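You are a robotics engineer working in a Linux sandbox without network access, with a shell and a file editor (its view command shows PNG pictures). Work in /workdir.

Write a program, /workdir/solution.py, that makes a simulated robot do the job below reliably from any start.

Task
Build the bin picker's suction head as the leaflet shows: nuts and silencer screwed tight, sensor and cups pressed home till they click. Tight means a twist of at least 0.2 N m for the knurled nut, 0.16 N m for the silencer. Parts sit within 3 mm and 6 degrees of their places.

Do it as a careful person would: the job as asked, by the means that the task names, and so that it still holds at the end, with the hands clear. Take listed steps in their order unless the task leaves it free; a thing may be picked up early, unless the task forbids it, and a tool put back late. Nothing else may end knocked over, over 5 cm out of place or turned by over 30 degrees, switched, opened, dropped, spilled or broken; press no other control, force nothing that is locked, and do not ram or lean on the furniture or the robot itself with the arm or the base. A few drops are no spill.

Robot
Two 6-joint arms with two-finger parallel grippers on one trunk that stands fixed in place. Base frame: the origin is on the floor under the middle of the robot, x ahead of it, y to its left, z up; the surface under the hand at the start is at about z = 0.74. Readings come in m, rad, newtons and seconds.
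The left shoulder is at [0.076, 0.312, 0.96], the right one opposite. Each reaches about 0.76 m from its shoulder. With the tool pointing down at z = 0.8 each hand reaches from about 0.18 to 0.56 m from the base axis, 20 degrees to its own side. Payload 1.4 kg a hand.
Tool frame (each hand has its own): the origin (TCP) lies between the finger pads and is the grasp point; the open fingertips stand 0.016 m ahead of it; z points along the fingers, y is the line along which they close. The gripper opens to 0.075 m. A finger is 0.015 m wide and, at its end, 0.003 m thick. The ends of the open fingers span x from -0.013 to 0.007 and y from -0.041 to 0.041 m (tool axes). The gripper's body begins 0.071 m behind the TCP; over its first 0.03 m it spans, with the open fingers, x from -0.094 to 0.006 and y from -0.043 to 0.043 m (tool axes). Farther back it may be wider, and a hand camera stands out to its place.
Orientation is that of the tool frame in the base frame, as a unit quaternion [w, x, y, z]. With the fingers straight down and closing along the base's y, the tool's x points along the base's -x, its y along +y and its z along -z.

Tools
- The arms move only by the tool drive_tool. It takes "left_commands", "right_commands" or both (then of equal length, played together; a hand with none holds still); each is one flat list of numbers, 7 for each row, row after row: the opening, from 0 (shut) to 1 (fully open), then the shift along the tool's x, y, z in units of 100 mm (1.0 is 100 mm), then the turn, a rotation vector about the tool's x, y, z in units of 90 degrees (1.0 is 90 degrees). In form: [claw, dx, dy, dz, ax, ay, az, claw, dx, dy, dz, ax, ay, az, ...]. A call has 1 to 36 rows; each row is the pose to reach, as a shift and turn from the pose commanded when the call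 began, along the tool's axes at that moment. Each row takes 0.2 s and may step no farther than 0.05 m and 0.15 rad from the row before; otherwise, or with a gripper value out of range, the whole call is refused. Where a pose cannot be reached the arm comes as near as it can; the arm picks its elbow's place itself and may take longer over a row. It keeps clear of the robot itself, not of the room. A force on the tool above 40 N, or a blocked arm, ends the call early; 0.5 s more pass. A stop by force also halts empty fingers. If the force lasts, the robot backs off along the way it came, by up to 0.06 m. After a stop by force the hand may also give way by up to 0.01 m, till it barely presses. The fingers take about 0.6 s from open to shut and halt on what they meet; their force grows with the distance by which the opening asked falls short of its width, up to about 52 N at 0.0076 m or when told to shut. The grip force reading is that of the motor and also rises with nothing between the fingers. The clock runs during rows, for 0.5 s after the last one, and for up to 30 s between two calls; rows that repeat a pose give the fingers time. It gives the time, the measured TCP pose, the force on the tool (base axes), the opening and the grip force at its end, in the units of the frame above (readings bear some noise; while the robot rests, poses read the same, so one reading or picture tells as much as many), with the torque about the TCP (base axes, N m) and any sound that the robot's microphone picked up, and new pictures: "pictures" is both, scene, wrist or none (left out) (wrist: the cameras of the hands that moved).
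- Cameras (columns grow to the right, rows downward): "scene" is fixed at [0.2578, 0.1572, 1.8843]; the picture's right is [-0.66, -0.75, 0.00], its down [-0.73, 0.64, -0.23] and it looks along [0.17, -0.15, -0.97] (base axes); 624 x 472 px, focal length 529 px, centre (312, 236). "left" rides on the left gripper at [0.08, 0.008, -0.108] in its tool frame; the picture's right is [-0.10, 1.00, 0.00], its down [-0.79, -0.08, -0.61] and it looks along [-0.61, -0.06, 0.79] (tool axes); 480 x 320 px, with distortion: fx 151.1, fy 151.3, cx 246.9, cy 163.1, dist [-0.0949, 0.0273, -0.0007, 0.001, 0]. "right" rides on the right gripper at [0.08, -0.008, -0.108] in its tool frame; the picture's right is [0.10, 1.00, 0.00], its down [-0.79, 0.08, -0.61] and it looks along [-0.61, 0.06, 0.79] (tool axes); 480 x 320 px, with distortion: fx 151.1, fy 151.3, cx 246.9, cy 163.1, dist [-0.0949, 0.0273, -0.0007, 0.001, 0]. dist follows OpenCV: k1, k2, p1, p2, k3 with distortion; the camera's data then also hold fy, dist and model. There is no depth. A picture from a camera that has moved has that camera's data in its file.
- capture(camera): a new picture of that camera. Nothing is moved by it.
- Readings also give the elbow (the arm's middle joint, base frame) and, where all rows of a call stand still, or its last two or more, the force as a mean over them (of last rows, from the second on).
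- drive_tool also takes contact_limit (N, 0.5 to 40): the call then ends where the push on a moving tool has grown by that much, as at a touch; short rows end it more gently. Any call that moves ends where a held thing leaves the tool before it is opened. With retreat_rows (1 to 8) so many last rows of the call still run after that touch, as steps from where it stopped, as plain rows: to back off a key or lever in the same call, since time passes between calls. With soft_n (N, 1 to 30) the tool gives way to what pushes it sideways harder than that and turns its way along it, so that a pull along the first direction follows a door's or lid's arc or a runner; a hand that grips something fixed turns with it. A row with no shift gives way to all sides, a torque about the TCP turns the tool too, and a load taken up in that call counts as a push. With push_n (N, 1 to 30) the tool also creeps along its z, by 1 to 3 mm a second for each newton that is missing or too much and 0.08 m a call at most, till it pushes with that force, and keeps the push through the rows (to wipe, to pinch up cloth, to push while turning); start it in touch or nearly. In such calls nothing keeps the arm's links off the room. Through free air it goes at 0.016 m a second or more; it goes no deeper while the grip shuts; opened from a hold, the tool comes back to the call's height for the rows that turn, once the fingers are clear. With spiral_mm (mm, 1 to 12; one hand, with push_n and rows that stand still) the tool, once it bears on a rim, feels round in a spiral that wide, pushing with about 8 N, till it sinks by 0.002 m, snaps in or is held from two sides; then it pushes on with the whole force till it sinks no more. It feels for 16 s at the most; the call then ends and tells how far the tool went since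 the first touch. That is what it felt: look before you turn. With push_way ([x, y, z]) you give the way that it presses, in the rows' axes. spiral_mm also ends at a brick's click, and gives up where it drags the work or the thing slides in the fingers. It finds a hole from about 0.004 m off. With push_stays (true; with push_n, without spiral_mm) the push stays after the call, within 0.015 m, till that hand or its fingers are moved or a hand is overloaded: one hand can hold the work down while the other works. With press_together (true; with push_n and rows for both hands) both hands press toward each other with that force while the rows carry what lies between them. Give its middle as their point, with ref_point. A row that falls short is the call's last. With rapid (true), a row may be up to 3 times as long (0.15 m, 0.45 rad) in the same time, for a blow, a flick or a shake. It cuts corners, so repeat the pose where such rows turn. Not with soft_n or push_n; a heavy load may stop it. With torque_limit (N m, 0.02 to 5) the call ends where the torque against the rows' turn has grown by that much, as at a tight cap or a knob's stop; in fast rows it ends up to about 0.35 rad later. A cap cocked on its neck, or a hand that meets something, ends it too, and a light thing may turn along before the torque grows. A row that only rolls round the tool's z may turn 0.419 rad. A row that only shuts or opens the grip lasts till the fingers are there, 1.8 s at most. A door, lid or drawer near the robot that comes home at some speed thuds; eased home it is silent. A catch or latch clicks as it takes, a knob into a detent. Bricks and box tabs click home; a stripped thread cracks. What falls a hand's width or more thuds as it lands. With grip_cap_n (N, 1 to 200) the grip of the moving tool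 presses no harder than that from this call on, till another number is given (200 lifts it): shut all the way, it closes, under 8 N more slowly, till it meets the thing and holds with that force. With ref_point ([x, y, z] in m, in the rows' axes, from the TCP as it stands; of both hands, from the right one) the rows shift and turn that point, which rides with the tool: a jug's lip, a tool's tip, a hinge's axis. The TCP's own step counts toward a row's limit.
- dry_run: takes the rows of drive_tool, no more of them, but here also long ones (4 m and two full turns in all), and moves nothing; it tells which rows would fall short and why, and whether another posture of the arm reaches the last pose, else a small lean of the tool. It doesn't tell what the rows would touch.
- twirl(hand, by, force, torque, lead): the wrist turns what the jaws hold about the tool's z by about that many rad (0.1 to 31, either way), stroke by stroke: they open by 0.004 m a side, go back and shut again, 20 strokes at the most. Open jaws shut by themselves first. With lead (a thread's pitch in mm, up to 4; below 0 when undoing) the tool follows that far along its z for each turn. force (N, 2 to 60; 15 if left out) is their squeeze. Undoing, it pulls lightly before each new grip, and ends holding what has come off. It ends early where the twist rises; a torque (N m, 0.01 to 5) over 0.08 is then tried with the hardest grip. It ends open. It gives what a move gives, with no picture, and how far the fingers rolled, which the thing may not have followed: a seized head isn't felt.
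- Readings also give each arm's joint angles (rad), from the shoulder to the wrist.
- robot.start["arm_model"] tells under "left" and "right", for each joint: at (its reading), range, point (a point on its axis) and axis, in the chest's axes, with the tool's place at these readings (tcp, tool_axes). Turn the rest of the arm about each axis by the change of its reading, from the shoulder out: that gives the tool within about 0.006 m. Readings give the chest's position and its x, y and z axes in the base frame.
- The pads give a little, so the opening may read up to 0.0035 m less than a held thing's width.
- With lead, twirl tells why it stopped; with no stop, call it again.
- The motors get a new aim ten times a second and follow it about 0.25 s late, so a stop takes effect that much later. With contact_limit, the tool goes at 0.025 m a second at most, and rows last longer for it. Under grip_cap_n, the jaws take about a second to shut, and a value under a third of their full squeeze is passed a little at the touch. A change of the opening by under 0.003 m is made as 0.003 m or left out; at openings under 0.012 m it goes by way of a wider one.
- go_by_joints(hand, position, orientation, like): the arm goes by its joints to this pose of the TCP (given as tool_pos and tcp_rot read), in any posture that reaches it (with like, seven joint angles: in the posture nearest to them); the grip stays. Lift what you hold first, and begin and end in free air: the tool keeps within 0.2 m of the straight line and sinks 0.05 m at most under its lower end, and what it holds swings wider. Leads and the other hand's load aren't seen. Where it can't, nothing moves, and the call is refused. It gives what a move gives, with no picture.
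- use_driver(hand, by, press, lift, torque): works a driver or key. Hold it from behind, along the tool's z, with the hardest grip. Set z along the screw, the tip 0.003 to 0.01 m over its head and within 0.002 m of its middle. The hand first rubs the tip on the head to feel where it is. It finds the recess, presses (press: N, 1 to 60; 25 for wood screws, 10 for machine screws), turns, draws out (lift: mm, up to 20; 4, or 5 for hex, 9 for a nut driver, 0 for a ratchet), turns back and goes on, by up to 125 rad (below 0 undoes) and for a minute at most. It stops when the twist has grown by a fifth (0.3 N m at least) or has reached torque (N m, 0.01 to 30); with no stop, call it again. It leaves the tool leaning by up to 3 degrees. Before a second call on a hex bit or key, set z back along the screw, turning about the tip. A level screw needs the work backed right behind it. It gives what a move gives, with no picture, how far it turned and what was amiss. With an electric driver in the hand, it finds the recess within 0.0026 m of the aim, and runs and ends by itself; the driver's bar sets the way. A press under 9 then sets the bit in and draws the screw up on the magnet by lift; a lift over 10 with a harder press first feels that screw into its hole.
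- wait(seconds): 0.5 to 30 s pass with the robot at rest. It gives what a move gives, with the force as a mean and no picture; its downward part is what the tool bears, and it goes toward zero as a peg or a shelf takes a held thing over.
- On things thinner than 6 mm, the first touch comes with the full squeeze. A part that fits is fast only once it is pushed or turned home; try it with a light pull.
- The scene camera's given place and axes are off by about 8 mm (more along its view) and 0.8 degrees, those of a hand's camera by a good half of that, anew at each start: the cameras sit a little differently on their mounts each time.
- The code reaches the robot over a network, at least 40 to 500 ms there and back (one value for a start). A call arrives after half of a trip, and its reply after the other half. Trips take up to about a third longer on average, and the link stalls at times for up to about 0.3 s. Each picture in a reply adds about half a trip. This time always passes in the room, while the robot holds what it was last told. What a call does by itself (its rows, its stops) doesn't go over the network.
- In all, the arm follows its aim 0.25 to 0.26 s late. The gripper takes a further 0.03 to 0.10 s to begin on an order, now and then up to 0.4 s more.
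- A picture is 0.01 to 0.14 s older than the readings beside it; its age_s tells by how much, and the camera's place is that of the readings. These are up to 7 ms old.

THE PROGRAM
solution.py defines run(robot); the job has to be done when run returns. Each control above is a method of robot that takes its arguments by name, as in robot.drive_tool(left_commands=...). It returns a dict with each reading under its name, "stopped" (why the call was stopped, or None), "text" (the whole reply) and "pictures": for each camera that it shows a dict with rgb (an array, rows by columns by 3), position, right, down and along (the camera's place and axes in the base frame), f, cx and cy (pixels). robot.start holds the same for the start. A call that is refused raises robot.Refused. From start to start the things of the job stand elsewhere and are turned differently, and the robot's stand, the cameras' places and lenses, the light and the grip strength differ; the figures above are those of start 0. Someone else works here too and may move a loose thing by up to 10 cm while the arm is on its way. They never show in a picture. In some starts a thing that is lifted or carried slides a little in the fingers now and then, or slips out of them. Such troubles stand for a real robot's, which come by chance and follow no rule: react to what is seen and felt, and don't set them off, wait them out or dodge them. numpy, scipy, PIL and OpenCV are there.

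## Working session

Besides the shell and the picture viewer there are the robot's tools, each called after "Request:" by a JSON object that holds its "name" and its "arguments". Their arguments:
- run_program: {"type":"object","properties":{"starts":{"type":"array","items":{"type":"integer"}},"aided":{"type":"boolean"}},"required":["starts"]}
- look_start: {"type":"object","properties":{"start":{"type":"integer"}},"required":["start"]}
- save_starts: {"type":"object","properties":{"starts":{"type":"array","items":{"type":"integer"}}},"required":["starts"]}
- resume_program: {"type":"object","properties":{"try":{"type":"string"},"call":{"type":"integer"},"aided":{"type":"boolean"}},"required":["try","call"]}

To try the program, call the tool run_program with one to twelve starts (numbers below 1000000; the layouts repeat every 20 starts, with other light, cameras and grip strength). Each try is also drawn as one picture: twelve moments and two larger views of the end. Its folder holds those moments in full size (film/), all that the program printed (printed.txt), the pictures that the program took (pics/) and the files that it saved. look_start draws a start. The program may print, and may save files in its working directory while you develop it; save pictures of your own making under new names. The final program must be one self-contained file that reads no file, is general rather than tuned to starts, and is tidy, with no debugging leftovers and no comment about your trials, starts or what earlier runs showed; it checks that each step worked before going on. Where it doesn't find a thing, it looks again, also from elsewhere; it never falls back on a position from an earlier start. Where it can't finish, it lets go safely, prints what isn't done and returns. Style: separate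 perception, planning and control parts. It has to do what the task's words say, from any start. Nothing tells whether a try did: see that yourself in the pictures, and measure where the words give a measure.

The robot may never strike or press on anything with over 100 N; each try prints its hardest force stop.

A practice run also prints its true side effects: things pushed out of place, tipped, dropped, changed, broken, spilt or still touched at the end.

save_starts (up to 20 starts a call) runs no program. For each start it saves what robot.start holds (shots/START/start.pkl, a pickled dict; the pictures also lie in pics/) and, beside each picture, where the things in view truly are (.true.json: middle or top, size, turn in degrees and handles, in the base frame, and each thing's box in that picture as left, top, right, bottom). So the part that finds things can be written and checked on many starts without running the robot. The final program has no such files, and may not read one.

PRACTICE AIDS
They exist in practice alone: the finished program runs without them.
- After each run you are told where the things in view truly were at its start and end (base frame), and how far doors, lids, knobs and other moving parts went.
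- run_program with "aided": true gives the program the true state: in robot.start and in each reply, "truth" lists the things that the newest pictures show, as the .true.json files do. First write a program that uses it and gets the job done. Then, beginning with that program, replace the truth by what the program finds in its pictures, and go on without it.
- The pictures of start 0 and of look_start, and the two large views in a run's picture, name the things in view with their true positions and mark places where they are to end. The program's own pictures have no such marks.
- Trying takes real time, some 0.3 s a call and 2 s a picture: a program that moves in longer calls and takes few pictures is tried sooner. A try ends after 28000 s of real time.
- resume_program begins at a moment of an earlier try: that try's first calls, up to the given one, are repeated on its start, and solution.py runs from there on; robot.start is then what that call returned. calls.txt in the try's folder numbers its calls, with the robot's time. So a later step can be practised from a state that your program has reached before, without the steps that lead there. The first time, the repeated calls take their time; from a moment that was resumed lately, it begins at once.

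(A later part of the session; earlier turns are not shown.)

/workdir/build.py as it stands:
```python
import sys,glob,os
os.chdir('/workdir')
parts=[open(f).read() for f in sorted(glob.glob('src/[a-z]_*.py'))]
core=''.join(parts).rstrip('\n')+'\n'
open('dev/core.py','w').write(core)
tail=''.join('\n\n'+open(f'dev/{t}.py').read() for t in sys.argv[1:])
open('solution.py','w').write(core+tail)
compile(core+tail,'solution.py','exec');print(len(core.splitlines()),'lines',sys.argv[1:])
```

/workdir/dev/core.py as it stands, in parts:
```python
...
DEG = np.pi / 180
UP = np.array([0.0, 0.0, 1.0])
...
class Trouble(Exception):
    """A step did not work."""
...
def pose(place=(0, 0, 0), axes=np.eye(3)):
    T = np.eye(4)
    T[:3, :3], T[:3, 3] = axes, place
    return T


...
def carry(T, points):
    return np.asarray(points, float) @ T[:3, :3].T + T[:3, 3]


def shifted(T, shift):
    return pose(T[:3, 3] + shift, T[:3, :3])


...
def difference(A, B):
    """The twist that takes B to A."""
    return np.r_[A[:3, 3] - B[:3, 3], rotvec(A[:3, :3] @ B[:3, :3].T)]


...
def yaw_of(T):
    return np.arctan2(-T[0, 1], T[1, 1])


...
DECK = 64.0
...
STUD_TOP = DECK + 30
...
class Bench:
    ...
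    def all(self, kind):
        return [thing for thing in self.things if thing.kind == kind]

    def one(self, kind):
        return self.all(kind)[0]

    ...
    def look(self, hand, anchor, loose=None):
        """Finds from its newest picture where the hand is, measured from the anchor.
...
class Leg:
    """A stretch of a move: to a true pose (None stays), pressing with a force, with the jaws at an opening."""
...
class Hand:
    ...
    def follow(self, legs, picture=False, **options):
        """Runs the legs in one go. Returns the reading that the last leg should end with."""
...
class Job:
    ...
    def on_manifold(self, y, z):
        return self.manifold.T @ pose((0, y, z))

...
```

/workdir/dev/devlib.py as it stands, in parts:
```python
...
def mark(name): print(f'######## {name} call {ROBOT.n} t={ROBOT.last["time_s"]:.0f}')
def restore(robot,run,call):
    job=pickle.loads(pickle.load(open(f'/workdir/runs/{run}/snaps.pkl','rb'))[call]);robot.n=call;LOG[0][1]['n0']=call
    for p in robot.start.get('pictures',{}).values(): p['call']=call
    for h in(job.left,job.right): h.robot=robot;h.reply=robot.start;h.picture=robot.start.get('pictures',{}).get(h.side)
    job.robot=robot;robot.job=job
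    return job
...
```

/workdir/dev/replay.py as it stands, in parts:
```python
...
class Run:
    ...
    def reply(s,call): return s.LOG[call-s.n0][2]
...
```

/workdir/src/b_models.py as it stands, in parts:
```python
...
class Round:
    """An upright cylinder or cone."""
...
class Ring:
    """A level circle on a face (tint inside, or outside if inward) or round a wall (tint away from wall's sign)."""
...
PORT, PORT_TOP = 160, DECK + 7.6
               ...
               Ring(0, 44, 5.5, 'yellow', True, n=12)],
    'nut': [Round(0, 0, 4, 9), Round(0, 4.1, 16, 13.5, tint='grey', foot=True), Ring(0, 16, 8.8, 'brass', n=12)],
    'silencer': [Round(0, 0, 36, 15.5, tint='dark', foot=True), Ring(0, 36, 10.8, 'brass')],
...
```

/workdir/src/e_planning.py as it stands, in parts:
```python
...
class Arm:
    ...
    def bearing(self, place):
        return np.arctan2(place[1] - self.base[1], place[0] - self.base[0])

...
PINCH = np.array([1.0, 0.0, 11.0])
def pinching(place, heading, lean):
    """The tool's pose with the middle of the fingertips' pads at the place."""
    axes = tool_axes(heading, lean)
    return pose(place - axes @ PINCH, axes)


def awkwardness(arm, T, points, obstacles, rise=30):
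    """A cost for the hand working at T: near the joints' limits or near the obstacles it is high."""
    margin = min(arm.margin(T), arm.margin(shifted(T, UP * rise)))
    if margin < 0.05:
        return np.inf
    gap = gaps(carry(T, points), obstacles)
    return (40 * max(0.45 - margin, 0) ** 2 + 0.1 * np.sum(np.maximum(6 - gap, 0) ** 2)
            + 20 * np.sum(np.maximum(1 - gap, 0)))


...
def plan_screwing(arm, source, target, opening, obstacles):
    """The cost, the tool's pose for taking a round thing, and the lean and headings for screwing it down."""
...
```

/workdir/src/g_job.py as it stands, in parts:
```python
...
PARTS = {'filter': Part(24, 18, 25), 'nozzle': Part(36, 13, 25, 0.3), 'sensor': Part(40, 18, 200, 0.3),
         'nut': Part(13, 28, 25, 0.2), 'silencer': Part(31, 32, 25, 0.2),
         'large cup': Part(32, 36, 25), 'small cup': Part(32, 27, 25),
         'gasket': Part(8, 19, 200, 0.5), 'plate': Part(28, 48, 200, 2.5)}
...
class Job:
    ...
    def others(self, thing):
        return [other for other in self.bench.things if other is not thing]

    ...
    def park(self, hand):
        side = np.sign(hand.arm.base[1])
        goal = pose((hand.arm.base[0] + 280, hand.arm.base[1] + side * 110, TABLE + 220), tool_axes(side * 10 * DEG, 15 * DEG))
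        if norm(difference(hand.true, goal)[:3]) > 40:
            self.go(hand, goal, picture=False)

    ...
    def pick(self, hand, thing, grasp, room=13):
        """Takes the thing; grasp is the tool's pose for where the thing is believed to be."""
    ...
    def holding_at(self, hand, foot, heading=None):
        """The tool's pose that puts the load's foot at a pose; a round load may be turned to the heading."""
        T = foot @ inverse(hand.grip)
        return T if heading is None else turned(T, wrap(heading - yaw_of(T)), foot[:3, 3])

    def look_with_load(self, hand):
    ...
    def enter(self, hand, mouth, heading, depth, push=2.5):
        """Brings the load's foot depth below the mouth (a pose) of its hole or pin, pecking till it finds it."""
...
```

View /workdir/v/c.png

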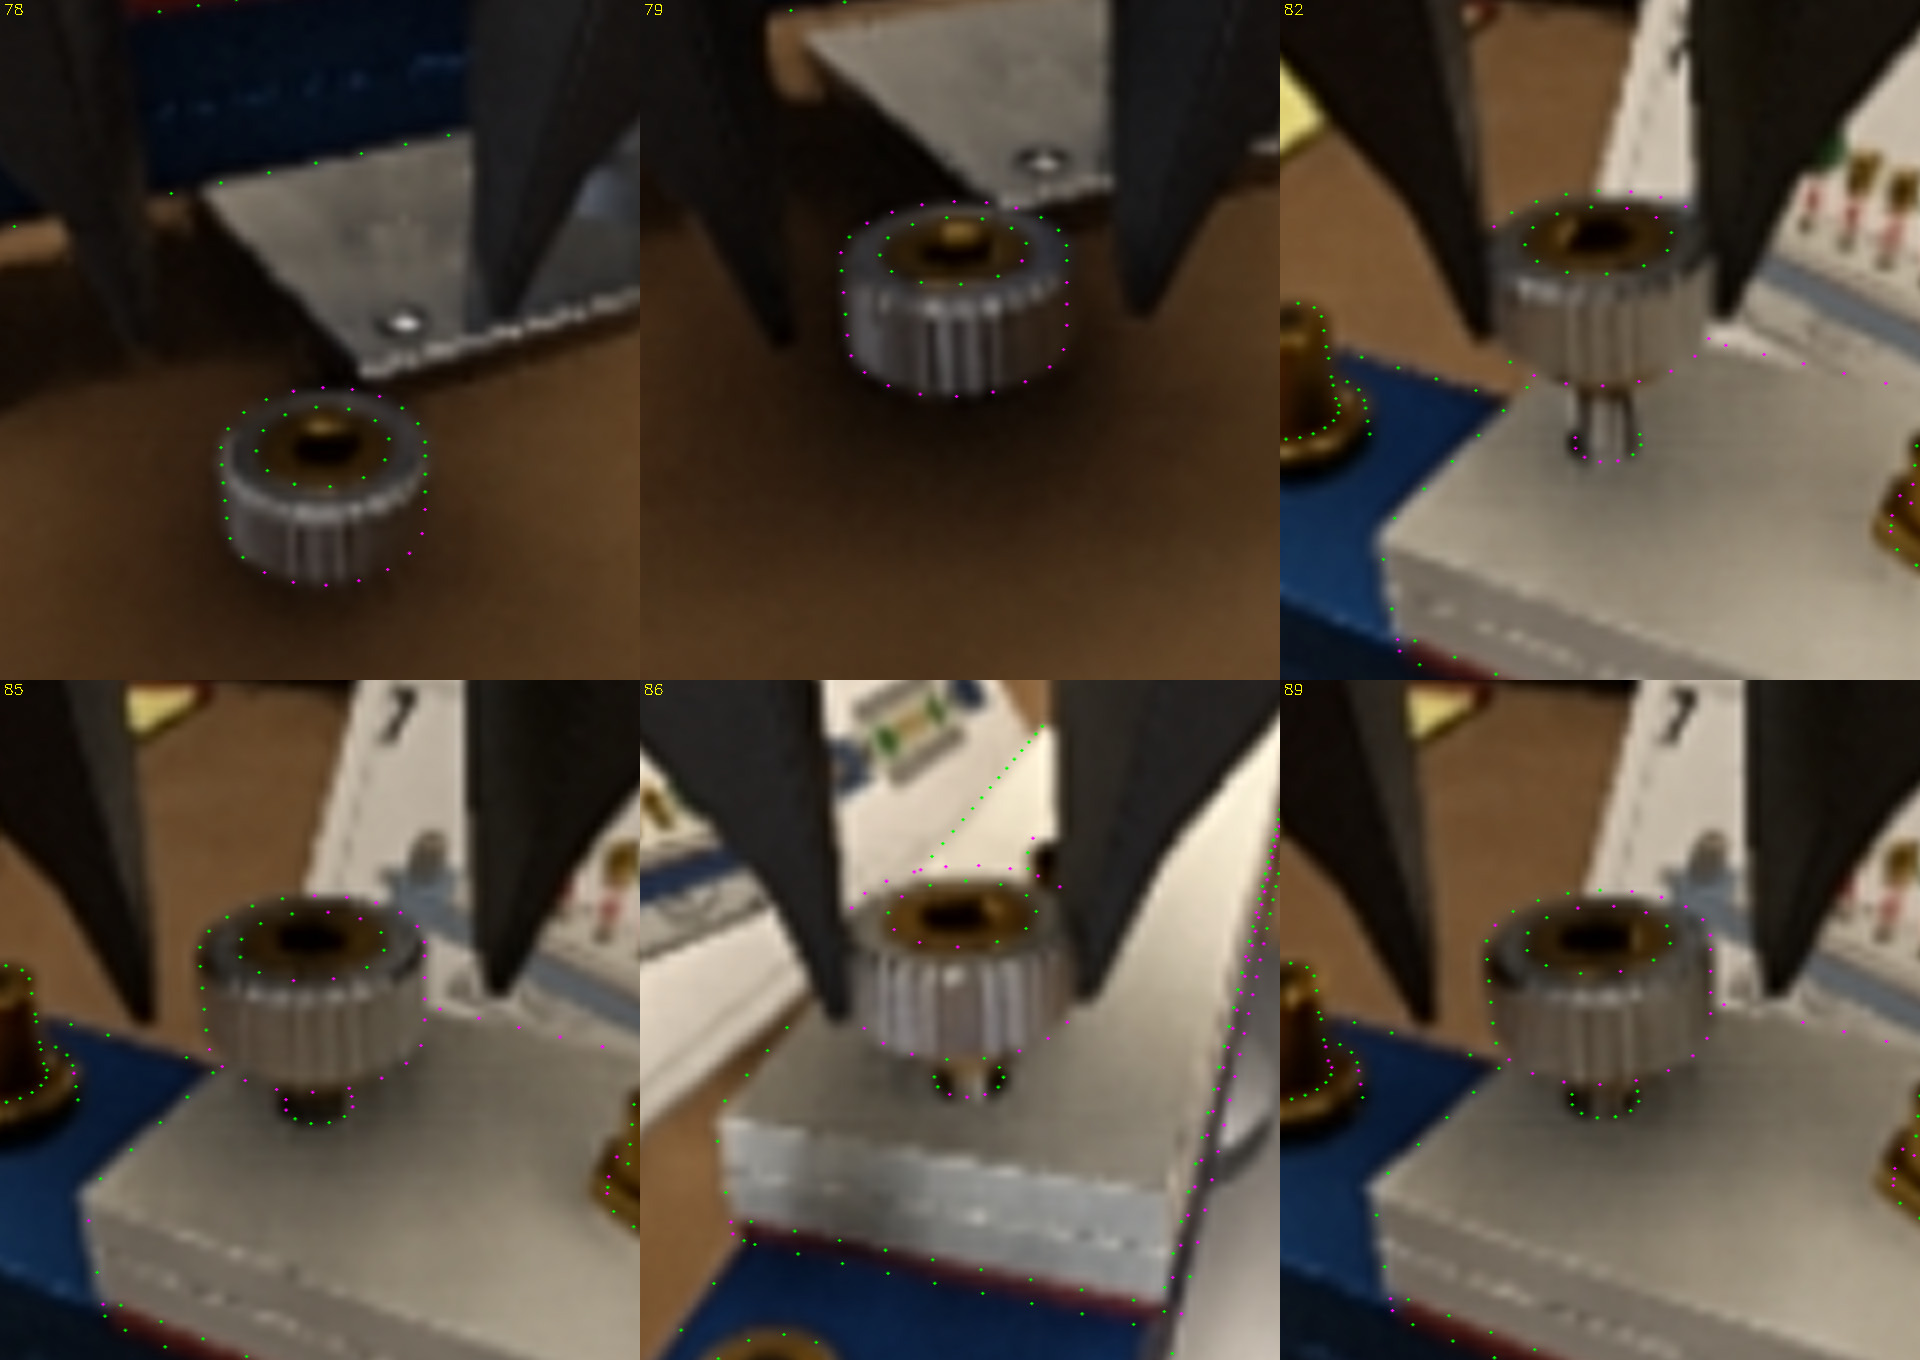

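```bash
cd /workdir && cat > dev/x9.py <<'EOF'
def arc(place,lean,h0,h1,**k):
    n=int(np.ceil(abs(h1-h0)/0.135))
    return [Leg(pinching(place,h0+(h1-h0)*i/n,lean),turn=0.149,**k) for i in range(1,n+1)]
def exp(robot):
    job=restore(robot,'010_start10',90);b=job.bench;L,R=job.left,job.right
    n=max(b.all('nut'),key=lambda t:t.place[1]);mouth=job.on_manifold(104,STUD_TOP)
    lean=np.arccos(-L.true[2,2]);h1=yaw_of(L.true);h0=h1+100*DEG;loose={n:(0,0,1,0,0,0)}
    for i in range(30):
        place=n.place+UP*13
        w=L.follow([Leg(pinching(place,h1,lean)),Leg(opening=39,rest=1)]+arc(place,lean,h1,h0)+[Leg(rest=1),Leg(opening=0,rest=2)]+arc(place,lean,h0,h1,force=-UP*1)+[Leg(rest=1)],True,grip_cap_n=12);b.look(L,job.manifold,loose)
        print('     moment',L.moment.round(2).tolist(),'wind',difference(L.read,w)[3:]/DEG,'grip',L.reply['left_finger_force'])
        if abs(L.moment[2])>0.22: break
    mark('tight')
EOF
python3 build.py devlib x9
```

```text
989 lines ['devlib', 'x9']
```

Request:
{"name": "resume_program", "arguments": {"try": "010_start10", "call": 90, "aided": true}}

```text
start 10: the program ran to its end; ended at 455 s after 20 calls; force stops 0; side effects: none; picture: runs/011_start10/film.png
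truly, at the start (base frame, m): filter cartridge middle [0.476, -0.18, 0.757], turned -90.0 degrees; filter cartridge middle [0.476, -0.264, 0.757], turned -90.0 degrees; filter cartridge middle [0.476, -0.306, 0.757], turned -90.0 degrees; filter cartridge middle [0.476, -0.39, 0.757], turned -90.0 degrees; ejector nozzle middle [0.476, -0.222, 0.764], turned -90.0 degrees; gasket middle [0.581, -0.305, 0.756], turned -90.0 degrees; cup plate middle [0.581, 0.405, 0.769], turned -90.0 degrees; knurled nut middle [0.41, 0.049, 0.748], turned -75.0 degrees; knurled nut middle [0.492, 0.157, 0.748], turned -123.0 degrees; silencer middle [0.478, -0.027, 0.758], turned -58.0 degrees; proximity sensor middle [0.476, -0.348, 0.766], turned -90.0 degrees; large suction cup middle [0.476, 0.478, 0.763], turned -90.0 degrees; small suction cup middle [0.476, 0.416, 0.763], turned -90.0 degrees; small suction cup middle [0.476, 0.292, 0.763], turned -90.0 degrees; large suction cup middle [0.476, 0.354, 0.763], turned -90.0 degrees
truly, at the end (base frame, m): ejector nozzle middle [0.566, 0.209, 0.808], turned -34.0 degrees; gasket middle [0.566, 0.049, 0.806], turned -90.0 degrees; cup plate middle [0.565, 0.05, 0.823], turned -90.0 degrees; knurled nut middle [0.41, 0.049, 0.748], turned -75.0 degrees; knurled nut middle [0.566, 0.154, 0.832], turned -80.0 degrees; silencer middle [0.478, -0.027, 0.758], turned -58.0 degrees; proximity sensor middle [0.476, -0.348, 0.766], turned -90.0 degrees; large suction cup middle [0.476, 0.478, 0.763], turned -90.0 degrees; small suction cup middle [0.476, 0.416, 0.763], turned -90.0 degrees; small suction cup middle [0.476, 0.292, 0.763], turned -90.0 degrees; large suction cup middle [0.476, 0.354, 0.763], turned -90.0 degrees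; leaflet middle [0.762, 0.02, 0.873], turned -97.0 degrees
oment [0.01, -0.03, 0.04] wind [-0.1 0.2 0.3] grip 8.3
[103] l exp q=0.75 sur=[-0.0 -0.3 -0.5] nut:0.00 w=26.2 F=[-4.9 -0.1 0.0] Mz=0.05 off=[1.2 -1.4 -4.3] [-0.2 0.2 0.0] TRUE=[566 154 834] 0/40 e-t=[-0.2 -0.2 5.1]
     moment [0.06, 0.02, 0.05] wind [-0.2 0.0 0.1] grip 12.7
[104] l exp q=0.66 sur=[0.3 0.4 0.5] nut:0.03 w=26.2 F=[-8.3 0.4 0.1] Mz=0.11 off=[0.8 -0.2 -1.6] [-0.2 0.3 0.3] TRUE=[566 154 833] 0/-53 e-t=[-0.2 -0.2 6.1]
     moment [0.06, -0.16, 0.11] wind [-0.1 0.3 0.1] grip 11.0
[105] l exp q=0.74 sur=[0.1 0.2 -0.3] nut:0.07 w=26.7 F=[-6.4 0.7 0.1] Mz=0.04 off=[1.1 -1.4 -2.0] [-0.6 -0.3 0.2] TRUE=[566 154 833] 0/-152 e-t=[-0.2 -0.2 6.1]
     moment [0.02, 0.05, 0.04] wind [-0.6 -0.3 0.3] grip 14.1
[106] l exp q=0.74 sur=[-0.3 -0.6 0.1] nut:0.07 w=26.6 F=[-6.8 0.5 -0.2] Mz=0.06 off=[1.0 -1.3 -1.9] [0.1 -0.0 -0.1] TRUE=[566 154 833] 0/107 e-t=[-0.2 -0.2 6.1]
     moment [0.02, 0.0, 0.06] wind [0.1 0.2 -0.1] grip 14.3
[107] l exp q=0.70 sur=[-0.1 -0.4 -0.4] nut:0.07 w=26.1 F=[-4.0 -0.5 0.1] Mz=0.04 off=[1.3 -1.9 -2.9] [-0.1 0.0 0.0] TRUE=[566 154 832] 0/7 e-t=[-0.2 -0.2 7.1]
     moment [0.03, -0.03, 0.04] wind [-0.1 -0.1 0.0] grip 13.5
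[108] l exp q=0.75 sur=[0.0 -0.1 0.1] nut:0.03 w=26.2 F=[-1.9 -0.9 0.9] Mz=0.14 off=[2.0 -2.9 -1.2] [-0.5 0.3 0.8] TRUE=[566 154 832] 0/-76 e-t=[-0.2 -0.2 7.1]
     moment [0.04, 0.07, 0.14] wind [-0.7 0.1 0.7] grip 12.8
[109] l exp q=0.77 sur=[0.6 1.1 0.2] nut:0.07 w=26.2 F=[-7.2 0.7 -0.1] Mz=0.11 off=[-0.6 2.6 -2.2] [0.5 0.8 0.8] TRUE=[566 154 832] 0/-78 e-t=[-0.2 -0.2 7.1]
     moment [-0.02, -0.02, 0.11] wind [0.6 0.8 0.6] grip 8.4
      TEXT ['stopped in row 28 (left hand): the held thing left the tool; the commanded pose is now the measured one']
Traceback (most recent call last):
  File "solution.py", line 1100, in run
    try: exp(robot)
         ~~~^^^^^^^
  File "solution.py", line 1122, in exp
    w=L.follow([Leg(pinching(place,h1,lean)),Leg(opening=39,rest=1)]+arc(place,lean,h1,h0)+[Leg(rest=1),Leg(opening=0,rest=2)]+arc(place,lean,h0,h1,force=-UP*1)+[Leg(rest=1)],True,grip_cap_n=12);b.look(L,job.manifold,loose)
  File "solution.py", line 1055, in follow
    try: return _follow(self,legs,picture,**o)
                ~~~~~~~^^^^^^^^^^^^^^^^^^^^^^^
  File "solution.py", line 822, in follow
    raise Trouble(f"the {self.side} arm was stopped: {reply['stopped']}")
core.Trouble: the left arm was stopped: stopped in row 28 (left hand): the held thing left the tool; the commanded pose is now the measured one
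```

```bash
cd /workdir; cut -c1-200 runs/011_start10/printed.txt | sed -e 's/sur=\[[^]]*\]//' | head -30
```

```text
[91] l exp q=0.75  nut:0.32 w=26.6 F=[-10.9 1.2 0.4] Mz=0.12 off=[0.8 -0.7 -3.5] [0.2 0.0 0.2] TRUE=[566 154 838] 0/151 e-t=[-0.2 -0.2 1.1]
     moment [0.03, -0.14, 0.12] wind [0.1 -0.1 0.1] grip 14.7
[92] l exp q=0.73  nut:0.17 w=26.7 F=[-4.0 -0.6 0.0] Mz=0.05 off=[0.9 -1.0 -3.0] [-0.0 0.2 -0.1] TRUE=[566 154 837] 0/50 e-t=[-0.2 -0.2 2.1]
     moment [0.04, -0.12, 0.05] wind [-0.1 0.3 -0.0] grip 14.8
[93] l exp q=0.75  nut:0.38 w=26.1 F=[-6.8 0.2 0.0] Mz=0.05 off=[0.9 -0.5 -2.3] [-0.1 0.3 -0.1] TRUE=[566 154 837] 0/-50 e-t=[-0.2 -0.2 2.1]
     moment [0.05, -0.1, 0.05] wind [-0.1 0.1 -0.2] grip 14.1
[94] l exp q=0.76  nut:0.17 w=26.6 F=[-4.3 -0.1 0.5] Mz=0.02 off=[0.9 -0.9 -1.1] [-0.3 -0.1 0.2] TRUE=[566 154 837] 0/-149 e-t=[-0.2 -0.2 2.1]
     moment [0.01, 0.07, 0.02] wind [-0.3 -0.1 0.2] grip 14.5
[95] l exp q=0.74  nut:0.30 w=26.8 F=[-5.4 0.3 0.0] Mz=0.06 off=[0.7 -0.9 -1.9] [-0.2 -0.1 0.2] TRUE=[566 154 836] 0/111 e-t=[-0.2 -0.2 3.1]
     moment [0.03, -0.03, 0.06] wind [-0.3 0.1 0.0] grip 13.3
[96] l exp q=0.75  nut:0.30 w=26.1 F=[-7.1 0.7 0.1] Mz=0.06 off=[0.6 -0.7 -0.4] [-0.1 -0.2 -0.1] TRUE=[566 154 836] 0/10 e-t=[-0.2 -0.2 3.1]
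     moment [0.04, -0.07, 0.06] wind [-0.0 -0.3 -0.1] grip 15.0
[97] l exp q=0.76  nut:0.24 w=26.2 F=[-3.9 0.2 0.2] Mz=0.04 off=[0.4 -0.0 -2.9] [0.5 0.4 0.5] TRUE=[566 154 836] 0/-82 e-t=[-0.2 -0.2 3.1]
     moment [0.04, -0.06, 0.04] wind [0.4 0.3 0.4] grip 9.5
[98] l exp q=0.72  nut:0.23 w=26.6 F=[-2.8 -0.6 0.4] Mz=0.04 off=[1.0 -1.0 -2.7] [-0.1 0.3 0.1] TRUE=[566 154 835] 0/179 e-t=[-0.2 -0.2 4.1]
     moment [0.03, -0.03, 0.04] wind [-0.1 0.4 0.1] grip 16.0
[99] l exp q=0.75  nut:0.17 w=26.8 F=[-5.8 0.5 0.2] Mz=0.08 off=[0.3 0.4 -1.8] [-0.1 0.2 0.4] TRUE=[566 154 835] 0/80 e-t=[-0.2 -0.2 4.1]
     moment [0.06, -0.04, 0.08] wind [-0.1 0.2 0.2] grip 7.4
[100] l exp q=0.75  nut:0.04 w=26.1 F=[-6.8 0.4 0.0] Mz=0.07 off=[0.9 -0.7 -4.7] [0.2 0.3 0.4] TRUE=[566 154 835] 0/-21 e-t=[-0.2 -0.2 4.1]
     moment [0.01, -0.05, 0.07] wind [-0.1 0.2 0.4] grip 12.7
[101] l exp q=0.71  nut:0.00 w=26.6 F=[-6.8 0.4 -0.0] Mz=0.06 off=[1.1 -1.3 -2.0] [-0.4 -0.1 -0.1] TRUE=[566 154 834] 0/-120 e-t=[-0.2 -0.2 5.1]
     moment [0.0, 0.04, 0.06] wind [-0.2 0.1 -0.1] grip 12.1
[102] l exp q=0.75  nut:0.03 w=26.8 F=[-6.4 1.0 -0.4] Mz=0.04 off=[0.9 -1.1 -2.1] [-0.1 0.1 0.5] TRUE=[566 154 834] 0/141 e-t=[-0.2 -0.2 5.1]
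     moment [0.01, -0.03, 0.04] wind [-0.1 0.2 0.3] grip 8.3
[103] l exp q=0.75  nut:0.00 w=26.2 F=[-4.9 -0.1 0.0] Mz=0.05 off=[1.2 -1.4 -4.3] [-0.2 0.2 0.0] TRUE=[566 154 834] 0/40 e-t=[-0.2 -0.2 5.1]
     moment [0.06, 0.02, 0.05] wind [-0.2 0.0 0.1] grip 12.7
[104] l exp q=0.66  nut:0.03 w=26.2 F=[-8.3 0.4 0.1] Mz=0.11 off=[0.8 -0.2 -1.6] [-0.2 0.3 0.3] TRUE=[566 154 833] 0/-53 e-t=[-0.2 -0.2 6.1]
     moment [0.06, -0.16, 0.11] wind [-0.1 0.3 0.1] grip 11.0
[105] l exp q=0.74  nut:0.07 w=26.7 F=[-6.4 0.7 0.1] Mz=0.04 off=[1.1 -1.4 -2.0] [-0.6 -0.3 0.2] TRUE=[566 154 833] 0/-152 e-t=[-0.2 -0.2 6.1]
     moment [0.02, 0.05, 0.04] wind [-0.6 -0.3 0.3] grip 14.1
```

```bash
cd /workdir && cat > dev/x10.py <<'EOF'
def arc(place,lean,h0,h1,**k):
    n=int(np.ceil(abs(h1-h0)/0.135))
    return [Leg(pinching(place,h0+(h1-h0)*i/n,lean),turn=0.149,**k) for i in range(1,n+1)]
def exp(robot):
    job=restore(robot,'011_start10',108);b=job.bench;L,R=job.left,job.right
    n=max(b.all('nut'),key=lambda t:t.place[1]);mouth=job.on_manifold(104,STUD_TOP)
    n.T=job.on_manifold(104,DECK+20)
    lean=np.arccos(-L.true[2,2]);h1=yaw_of(L.true);hb=L.arm.bearing(n.place);h0=hb+15*DEG;print(lean/DEG)
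    for cap in(12,16,20,25,30,40,200,200):
        place=n.place+UP*12
        L.follow([Leg(pinching(place+UP*2,h1,lean)),Leg(opening=39,rest=1)]+arc(place,lean,h1,h0)+[Leg(rest=1),Leg(opening=0,rest=4)],grip_cap_n=cap)
        for h1 in(h0-4*DEG,h0-10*DEG,h0-30*DEG):
            w=L.follow(arc(place,lean,yaw_of(L.true),h1)+[Leg(rest=1)],h1<h0-20*DEG)
            print('     cap',cap,'moment',L.moment.round(2).tolist(),'wind',difference(L.read,w)[3:]/DEG,'grip',L.reply['left_finger_force'])
        b.look(L,job.manifold,{n:(0,0,0,0,0,0)})
    mark('tight')
EOF
python3 build.py devlib x10
```

```text
989 lines ['devlib', 'x10']
```

Request:
{"name": "resume_program", "arguments": {"try": "011_start10", "call": 108, "aided": true}}

```text
start 10: the program ran to its end; ended at 506 s after 32 calls; force stops 0; side effects: sh nut2 is still touched; picture: runs/012_start10/film.png
truly, at the start (base frame, m): filter cartridge middle [0.476, -0.18, 0.757], turned -90.0 degrees; filter cartridge middle [0.476, -0.264, 0.757], turned -90.0 degrees; filter cartridge middle [0.476, -0.306, 0.757], turned -90.0 degrees; filter cartridge middle [0.476, -0.39, 0.757], turned -90.0 degrees; ejector nozzle middle [0.476, -0.222, 0.764], turned -90.0 degrees; gasket middle [0.581, -0.305, 0.756], turned -90.0 degrees; cup plate middle [0.581, 0.405, 0.769], turned -90.0 degrees; knurled nut middle [0.41, 0.049, 0.748], turned -75.0 degrees; knurled nut middle [0.492, 0.157, 0.748], turned -123.0 degrees; silencer middle [0.478, -0.027, 0.758], turned -58.0 degrees; proximity sensor middle [0.476, -0.348, 0.766], turned -90.0 degrees; large suction cup middle [0.476, 0.478, 0.763], turned -90.0 degrees; small suction cup middle [0.476, 0.416, 0.763], turned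 -90.0 degrees; small suction cup middle [0.476, 0.292, 0.763], turned -90.0 degrees; large suction cup middle [0.476, 0.354, 0.763], turned -90.0 degrees
truly, at the end (base frame, m): ejector nozzle middle [0.566, 0.209, 0.808], turned -34.0 degrees; gasket middle [0.566, 0.049, 0.806], turned -90.0 degrees; cup plate middle [0.565, 0.05, 0.823], turned -90.0 degrees; knurled nut middle [0.41, 0.049, 0.748], turned -75.0 degrees; knurled nut middle [0.566, 0.154, 0.832], turned -112.0 degrees; silencer middle [0.478, -0.027, 0.758], turned -58.0 degrees; proximity sensor middle [0.476, -0.348, 0.766], turned -90.0 degrees; large suction cup middle [0.476, 0.478, 0.763], turned -90.0 degrees; small suction cup middle [0.476, 0.416, 0.763], turned -90.0 degrees; small suction cup middle [0.476, 0.292, 0.763], turned -90.0 degrees; large suction cup middle [0.476, 0.354, 0.763], turned -90.0 degrees; leaflet middle [0.762, 0.02, 0.873], turned -97.0 degrees; notepad middle [0.801, 0.52, 0.744], turned -82.0 degrees
 154 832] 0/-88 e-t=[-0.2 -0.2 0.0]
[125] l exp w=26.6 F=[-0.5 0.2 0.4] Mz=-0.01 off=[1.2 -0.3 -0.1] [0.1 -0.2 0.1]
[126] l exp w=26.2 F=[4.2 -1.8 -1.0] Mz=0.13 off=[1.9 -0.2 0.0] [-0.4 -0.4 1.0]
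     cap 30 moment [0.04, 0.0, 0.13] wind [-0.4 -0.4 1.0] grip 26.2
[127] l exp w=26.0 F=[2.8 -1.6 -0.8] Mz=0.13 off=[3.2 -0.5 -0.0] [-0.2 -0.6 1.1]
     cap 30 moment [0.07, 0.05, 0.13] wind [-0.3 -0.6 1.1] grip 28.7
     cap 30 moment [-0.06, -0.01, 0.28] wind [-0.7 -0.6 1.6] grip 32.2
[128] l exp q=0.77 sur=[0.1 -0.5 -0.4] nut:0.26 w=26.4 F=[0.6 -1.2 -1.3] Mz=0.28 off=[4.7 -2.6 -0.6] [-0.6 -0.6 1.6] TRUE=[566 154 832] 0/-91 e-t=[-0.2 -0.2 0.0]
[129] l exp w=26.4 F=[0.7 0.1 1.0] Mz=-0.06 off=[2.2 -0.9 2.0] [0.1 -0.5 0.2]
[130] l exp w=26.4 F=[3.4 -2.2 -0.1] Mz=0.26 off=[2.6 -0.3 2.1] [-0.3 -0.7 1.7]
     cap 40 moment [0.12, 0.06, 0.26] wind [-0.4 -0.6 1.7] grip 34.6
[131] l exp w=26.1 F=[6.1 -2.9 0.3] Mz=0.14 off=[3.9 -1.0 2.0] [-0.6 -0.9 1.4]
     cap 40 moment [0.03, 0.08, 0.14] wind [-0.6 -0.9 1.4] grip 33.1
     cap 40 moment [-0.01, -0.05, 0.3] wind [-0.6 0.2 1.7] grip 35.5
[132] l exp q=0.75 sur=[0.2 0.4 0.2] nut:0.30 w=26.4 F=[-6.2 0.6 -0.4] Mz=0.30 off=[0.9 -0.4 1.8] [-0.6 0.2 1.7] TRUE=[566 154 832] 0/-91 e-t=[-0.2 -0.2 0.0]
[133] l exp w=26.2 F=[-1.9 0.8 0.2] Mz=-0.03 off=[1.6 -0.8 1.4] [-0.1 -0.3 -0.1]
[134] l exp w=26.2 F=[5.4 -3.4 0.5] Mz=0.41 off=[2.2 -0.1 1.8] [-0.4 -0.4 1.9]
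     cap 200 moment [0.09, 0.01, 0.41] wind [-0.4 -0.4 1.9] grip 60.1
[135] l exp w=26.2 F=[0.7 -2.2 -0.1] Mz=0.53 off=[2.2 -0.1 1.7] [-0.4 -0.3 2.9]
     cap 200 moment [0.02, 0.0, 0.53] wind [-0.5 -0.2 2.9] grip 60.1
     cap 200 moment [-0.01, -0.01, 0.53] wind [-0.8 -0.4 3.1] grip 60.0
[136] l exp q=0.72 sur=[-0.4 -0.4 0.1] nut:0.38 w=25.5 F=[-5.0 -0.5 -0.2] Mz=0.53 off=[3.9 -2.0 1.3] [-0.8 -0.4 3.0] TRUE=[566 154 832] 0/-102 e-t=[-0.2 -0.2 0.0]
[137] l exp w=25.8 F=[-3.6 1.7 0.1] Mz=0.00 off=[0.9 -1.2 1.2] [-0.2 -0.4 0.4]
[138] l exp w=25.8 F=[0.1 -2.6 0.0] Mz=0.65 off=[1.4 0.2 1.4] [-0.5 -0.3 3.4]
     cap 200 moment [0.17, -0.02, 0.65] wind [-0.6 -0.2 3.4] grip 60.1
[139] l exp w=25.8 F=[2.8 -3.5 0.3] Mz=0.77 off=[1.3 0.1 1.4] [-0.8 -0.6 4.4]
     cap 200 moment [-0.06, 0.07, 0.77] wind [-0.9 -0.5 4.3] grip 59.9
     cap 200 moment [0.02, -0.01, 0.54] wind [-1.1 0.1 3.2] grip 59.9
[140] l exp q=0.80 sur=[0.2 0.3 0.1] nut:0.28 w=26.1 F=[-4.1 -0.4 -0.4] Mz=0.54 off=[1.8 -0.9 1.2] [-0.9 0.1 3.2] TRUE=[566 154 832] 0/-112 e-t=[-0.2 -0.2 0.0]
######## tight call 140 t=506
```

```bash
cd /workdir && cut -c1-200 runs/012_start10/printed.txt | grep -v '] l exp w' | sed -e 's/sur=\[[^]]*\]//' | head -24
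```

```text
27.117845267313733
     cap 12 moment [-0.01, -0.06, 0.16] wind [-0.2 -0.2 1.3] grip 12.3
     cap 12 moment [-0.06, -0.07, 0.19] wind [-0.3 0.3 1.3] grip 13.2
     cap 12 moment [0.07, -0.06, 0.1] wind [-0.1 -0.0 0.7] grip 9.2
[112] l exp q=0.75  nut:0.23 w=26.7 F=[-3.9 0.1 0.4] Mz=0.10 off=[1.6 -0.7 -2.9] [-0.1 0.0 0.8] TRUE=[566 154 832] 0/-82 e-t=[-0.2 -0.2 0.0]
     cap 16 moment [-0.14, -0.08, 0.0] wind [0.1 -0.3 0.3] grip 16.0
     cap 16 moment [-0.01, 0.03, 0.22] wind [-0.2 -0.1 1.3] grip 15.9
     cap 16 moment [0.03, -0.05, 0.11] wind [-0.3 -0.2 0.7] grip 16.4
[116] l exp q=0.76  nut:0.34 w=26.4 F=[-4.5 0.5 -0.2] Mz=0.11 off=[1.2 -0.7 -0.8] [-0.1 -0.2 0.8] TRUE=[566 154 832] 0/-82 e-t=[-0.2 -0.2 0.0]
     cap 20 moment [0.08, 0.01, 0.1] wind [0.0 0.0 0.3] grip 17.0
     cap 20 moment [0.02, 0.02, 0.19] wind [-0.2 -0.1 1.2] grip 17.3
     cap 20 moment [0.03, -0.03, 0.1] wind [-0.2 -0.1 0.5] grip 18.9
[120] l exp q=0.75  nut:0.34 w=26.4 F=[-4.4 -0.1 -0.0] Mz=0.10 off=[1.1 -0.5 -1.3] [-0.2 -0.1 0.6] TRUE=[566 154 832] 0/-84 e-t=[-0.2 -0.2 0.0]
     cap 25 moment [0.11, 0.06, 0.11] wind [-0.2 -0.6 0.4] grip 22.3
     cap 25 moment [0.13, 0.02, 0.25] wind [-0.4 -0.7 1.5] grip 21.2
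     cap 25 moment [-0.01, -0.02, 0.17] wind [-0.2 -0.0 1.0] grip 24.7
[124] l exp q=0.74  nut:0.37 w=26.6 F=[-7.1 1.0 -1.4] Mz=0.17 off=[0.8 -0.3 -0.8] [-0.2 -0.0 1.1] TRUE=[566 154 832] 0/-88 e-t=[-0.2 -0.2 0.0]
     cap 30 moment [0.04, 0.0, 0.13] wind [-0.4 -0.4 1.0] grip 26.2
     cap 30 moment [0.07, 0.05, 0.13] wind [-0.3 -0.6 1.1] grip 28.7
     cap 30 moment [-0.06, -0.01, 0.28] wind [-0.7 -0.6 1.6] grip 32.2
[128] l exp q=0.77  nut:0.26 w=26.4 F=[0.6 -1.2 -1.3] Mz=0.28 off=[4.7 -2.6 -0.6] [-0.6 -0.6 1.6] TRUE=[566 154 832] 0/-91 e-t=[-0.2 -0.2 0.0]
     cap 40 moment [0.12, 0.06, 0.26] wind [-0.4 -0.6 1.7] grip 34.6
     cap 40 moment [0.03, 0.08, 0.14] wind [-0.6 -0.9 1.4] grip 33.1
     cap 40 moment [-0.01, -0.05, 0.3] wind [-0.6 0.2 1.7] grip 35.5
```

```bash
cd /workdir && python3 - <<'EOF'
def sub(f,a,b,n=1):
    s=open(f).read();assert s.count(a)>=1,(f,a);open(f,'w').write(s.replace(a,b,n))
sub('src/b_models.py',"""[Round(0, 0, 4, 9), Round(0, 4.1, 16, 13.5, tint='grey', foot=True), Ring(0, 16, 8.8, 'brass', n=12)],""",
"""[Round(0, 0, 4, 9), Round(0, 4, 15, 13.6, tint='grey', foot=True), Ring(0, 16, 8.8, 'brass'),
            Ring(0, 16, 4.3, 'dark', n=10)],""")
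sub('src/e_planning.py','def awkwardness(','''def swing(place, lean, start, end):
    """The tool's poses on its way round the vertical through the place, from one heading to another."""
    n = max(int(np.ceil(abs(end - start) / 0.135)), 1)
    return [pinching(place, heading, lean) for heading in np.linspace(start, end, n + 1)[1:]]


def awkwardness(''')
s=open('src/g_job.py').read().rstrip('\n')+'''

    def screw_down(self, hand, thing, seat, lean, headings, tight):
        """Turns the held thing, which stands on its thread, stroke by stroke till it is tight."""
        part, (first, last) = PARTS[thing.kind], headings
        grip, loose = seat[:3, 3] + UP * (part.pinch + 1), {thing: (0, 0, 3, 0, 0, 0)}

        def turn(start, end, force=None, place=grip):
            return [Leg(T, force, turn=0.149) for T in swing(place, lean, start, end)] + [Leg(rest=1)]

        def go_back(heading):
            return [Leg(hand.true), Leg(opening=part.width + 11, rest=1), *turn(yaw_of(hand.true), heading)]

        hand.follow(turn(first, last, -UP * 2.5, np.r_[grip[:2], carry(hand.true, PINCH)[2]]), picture=True)
        self.bench.look(hand, self.manifold)
        thing.T = pose(np.r_[grip[:2], thing.place[2]])
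        hand.load, hand.weight, thing.home = None, 0.0, self.manifold
        for stroke in range(45):
            hand.follow(go_back(first), picture=stroke % 4 == 0)
            if stroke % 4 == 0:
                self.bench.look(hand, self.manifold, loose)
            hand.follow([Leg(opening=0, rest=3), *turn(first, last, -UP * 2 * (stroke < 5))], grip_cap_n=35)
            thing.T = shifted(thing.T, -UP * min(1.25 * (first - last) / (2 * np.pi), thing.place[2] - seat[2, 3]))
            if hand.moment[2] < 0.15:
                continue
            heading = (first + last) / 2 + 20 * DEG
            hand.follow([*go_back(heading), Leg(opening=0, rest=3)], picture=True, grip_cap_n=200)
            self.bench.look(hand, self.manifold, loose)
            for step in range(8):
                hand.follow(turn(heading - step * 5 * DEG, heading - (step + 1) * 5 * DEG))
                if hand.moment[2] > tight:
                    hand.follow([Leg(hand.true), Leg(opening=part.width + 11, rest=2),
                                 Leg(shifted(hand.true, UP * 28), step=10, rest=1)], picture=True)
                    self.bench.look(hand, self.manifold, loose)
                    return
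        raise Trouble(f'the {thing.kind} does not get tight')

'''
open('src/g_job.py','w').write(s)
EOF
cat > dev/x11.py <<'EOF'
def exp(robot):
    job=restore(robot,'012_start10',140);b=job.bench;L,R=job.left,job.right
    n=max(b.all('nut'),key=lambda t:t.place[1]);n.home=job.manifold
    L.follow([Leg(L.true),Leg(opening=39,rest=2),Leg(shifted(L.true,UP*28),step=10,rest=1)]);job.park(L)
    n=min(b.all('nut'),key=lambda t:t.place[1]);mouth=job.on_manifold(-104,STUD_TOP)
    c,grasp,lean,hs=plan_screwing(R.arm,n.place+UP*13,mouth[:3,3]+UP*5,41,job.others(n));print(c,lean/DEG,np.array(hs)/DEG)
    job.pick(R,n,grasp);job.enter(R,mouth,hs[0],2.5);mark('nut on')
    job.screw_down(R,n,job.on_manifold(-104,DECK+20),lean,hs,0.34);job.park(R);mark('nuts')
    n=b.one('silencer');mouth=job.on_manifold(PORT,DECK+24)
    c,grasp,lean,hs=plan_screwing(L.arm,n.place+UP*31,mouth[:3,3]+UP*10,45,job.others(n));print(c,lean/DEG,np.array(hs)/DEG)
    job.pick(L,n,grasp);job.enter(L,mouth,hs[0],8)
    L.follow([Leg(job.holding_at(L,job.on_manifold(PORT,DECK+4),hs[0]),-UP*2,step=3,rest=1)],True);job.look_with_load(L);mark('silencer on')
    job.screw_down(L,n,job.on_manifold(PORT,DECK),lean,hs,0.28);mark('silencer')
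EOF
python3 build.py devlib x11
```

```text
1031 lines ['devlib', 'x11']
```

Request:
{"name": "resume_program", "arguments": {"try": "012_start10", "call": 140, "aided": true}}

```text
start 10: the program ran to its end; ended at 952 s after 115 calls; force stops 0; side effects: none; picture: runs/013_start10/film.png
truly, at the start (base frame, m): filter cartridge middle [0.476, -0.18, 0.757], turned -90.0 degrees; filter cartridge middle [0.476, -0.264, 0.757], turned -90.0 degrees; filter cartridge middle [0.476, -0.306, 0.757], turned -90.0 degrees; filter cartridge middle [0.476, -0.39, 0.757], turned -90.0 degrees; ejector nozzle middle [0.476, -0.222, 0.764], turned -90.0 degrees; gasket middle [0.581, -0.305, 0.756], turned -90.0 degrees; cup plate middle [0.581, 0.405, 0.769], turned -90.0 degrees; knurled nut middle [0.41, 0.049, 0.748], turned -75.0 degrees; knurled nut middle [0.492, 0.157, 0.748], turned -123.0 degrees; silencer middle [0.478, -0.027, 0.758], turned -58.0 degrees; proximity sensor middle [0.476, -0.348, 0.766], turned -90.0 degrees; large suction cup middle [0.476, 0.478, 0.763], turned -90.0 degrees; small suction cup middle [0.476, 0.416, 0.763], turned -90.0 degrees; small suction cup middle [0.476, 0.292, 0.763], turned -90.0 degrees; large suction cup middle [0.476, 0.354, 0.763], turned -90.0 degrees
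truly, at the end (base frame, m): gasket middle [0.566, 0.049, 0.806], turned -90.0 degrees; cup plate middle [0.565, 0.05, 0.823], turned -90.0 degrees; knurled nut middle [0.566, -0.054, 0.832], turned -67.0 degrees; knurled nut middle [0.566, 0.154, 0.832], turned -112.0 degrees; silencer middle [0.566, 0.21, 0.822], turned 12.0 degrees; proximity sensor middle [0.476, -0.348, 0.766], turned -90.0 degrees; large suction cup middle [0.476, 0.478, 0.763], turned -90.0 degrees; small suction cup middle [0.476, 0.416, 0.763], turned -90.0 degrees; small suction cup middle [0.476, 0.292, 0.763], turned -90.0 degrees; large suction cup middle [0.476, 0.354, 0.763], turned -90.0 degrees; leaflet middle [0.762, 0.02, 0.873], turned -97.0 degrees; notepad middle [0.801, 0.52, 0.744], turned -82.0 degrees
ff=[1.0 -0.3 -2.9] [-0.2 -0.1 0.2]
[233] l screw_down q=1.00 sur=[-0.1 0.1 -0.1] silencer:0.38 w=43.0 F=[-5.5 2.1 0.1] Mz=-0.04 off=[1.7 0.2 0.6] [0.2 -0.1 0.2] TRUE=[566 210 826] 0/-118 e-t=[-0.2 -0.2 2.7]
[234] l screw_down w=30.9 F=[-8.0 0.1 0.5] Mz=0.02 off=[1.3 -1.1 -2.3] [-0.1 -0.3 0.2]
[235] l screw_down w=42.9 F=[-7.1 2.4 -0.7] Mz=-0.01 off=[1.2 -0.0 0.3] [0.0 0.1 -0.1]
[236] l screw_down w=30.7 F=[-6.0 -0.6 0.0] Mz=0.02 off=[1.5 -0.7 -2.3] [0.0 -0.1 -0.0]
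[237] l screw_down w=42.8 F=[-4.1 1.9 -0.6] Mz=0.01 off=[-0.2 -0.0 -0.3] [0.0 0.0 -0.0]
[238] l screw_down w=31.0 F=[-5.6 0.1 0.5] Mz=0.07 off=[0.9 -0.1 -0.6] [0.3 0.2 0.2]
[239] l screw_down w=43.0 F=[-1.6 0.4 -0.0] Mz=-0.03 off=[1.7 -0.0 0.4] [0.0 0.0 -0.1]
[240] l screw_down w=30.7 F=[-8.2 -0.3 -0.2] Mz=0.05 off=[1.8 -0.9 -2.4] [-0.1 -0.0 -0.2]
[241] l screw_down q=1.00 sur=[0.0 -0.2 0.1] silencer:0.39 w=42.8 F=[-7.6 2.8 -0.3] Mz=-0.03 off=[0.7 0.1 0.0] [0.1 -0.0 0.0] TRUE=[566 210 824] 0/-158 e-t=[-0.2 -0.2 3.3]
[242] l screw_down w=30.7 F=[-5.0 -0.7 -0.1] Mz=0.10 off=[1.3 -0.6 -0.5] [-0.0 -0.2 0.1]
[243] l screw_down w=42.8 F=[-0.1 0.5 -0.2] Mz=0.02 off=[0.2 1.1 -2.8] [-0.1 0.3 0.1]
[244] l screw_down w=31.0 F=[-0.8 -1.0 0.1] Mz=0.04 off=[1.0 -0.5 -2.7] [-0.2 -0.2 0.2]
[245] l screw_down w=43.0 F=[-1.3 1.0 0.2] Mz=-0.03 off=[1.1 -0.2 0.4] [0.1 -0.0 0.0]
[246] l screw_down w=30.9 F=[-0.7 -1.2 0.2] Mz=0.06 off=[0.8 0.2 -3.6] [0.3 0.1 -0.0]
[247] l screw_down w=42.9 F=[-4.9 1.8 -0.2] Mz=-0.01 off=[1.5 -0.2 1.0] [-0.0 0.0 0.0]
[248] l screw_down w=30.7 F=[-7.4 -0.1 0.0] Mz=0.07 off=[1.4 -0.8 -2.0] [-0.1 -0.1 -0.0]
[249] l screw_down q=1.00 sur=[-0.0 -0.0 -0.0] silencer:0.38 w=42.8 F=[-7.2 1.9 -0.9] Mz=-0.01 off=[1.2 -0.0 -0.2] [0.1 0.3 -0.0] TRUE=[566 210 823] 0/162 e-t=[-0.2 -0.2 2.9]
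[250] l screw_down w=31.0 F=[-9.7 0.2 0.2] Mz=0.06 off=[1.2 -0.6 -2.8] [0.1 -0.1 -0.0]
[251] l screw_down w=43.0 F=[-6.7 2.5 -0.3] Mz=-0.03 off=[1.0 0.2 0.7] [0.0 -0.2 -0.2]
[252] l screw_down w=30.0 F=[-3.8 -1.2 -0.2] Mz=0.34 off=[5.4 -6.5 0.4] [-1.6 -0.9 1.5]
[253] l screw_down q=0.82 sur=[0.0 0.7 -0.1] silencer:0.32 w=30.7 F=[1.4 0.1 0.8] Mz=-0.08 off=[0.9 0.1 0.4] [0.2 -0.1 -0.2] TRUE=[566 210 822] 0/12 e-t=[-0.2 -0.2 3.2]
[254] l screw_down w=30.7 F=[6.8 -3.1 0.4] Mz=0.58 off=[1.2 1.2 0.9] [-0.2 -0.6 3.4]
[255] l screw_down q=0.81 sur=[-0.5 -1.1 -0.4] silencer:0.45 w=42.8 F=[0.6 -0.2 -0.5] Mz=0.05 off=[0.8 -2.0 0.4] [-0.2 -0.2 -0.1] TRUE=[566 210 822] 0/12 e-t=[-0.2 -0.2 3.5]
######## silencer call 255 t=952
```

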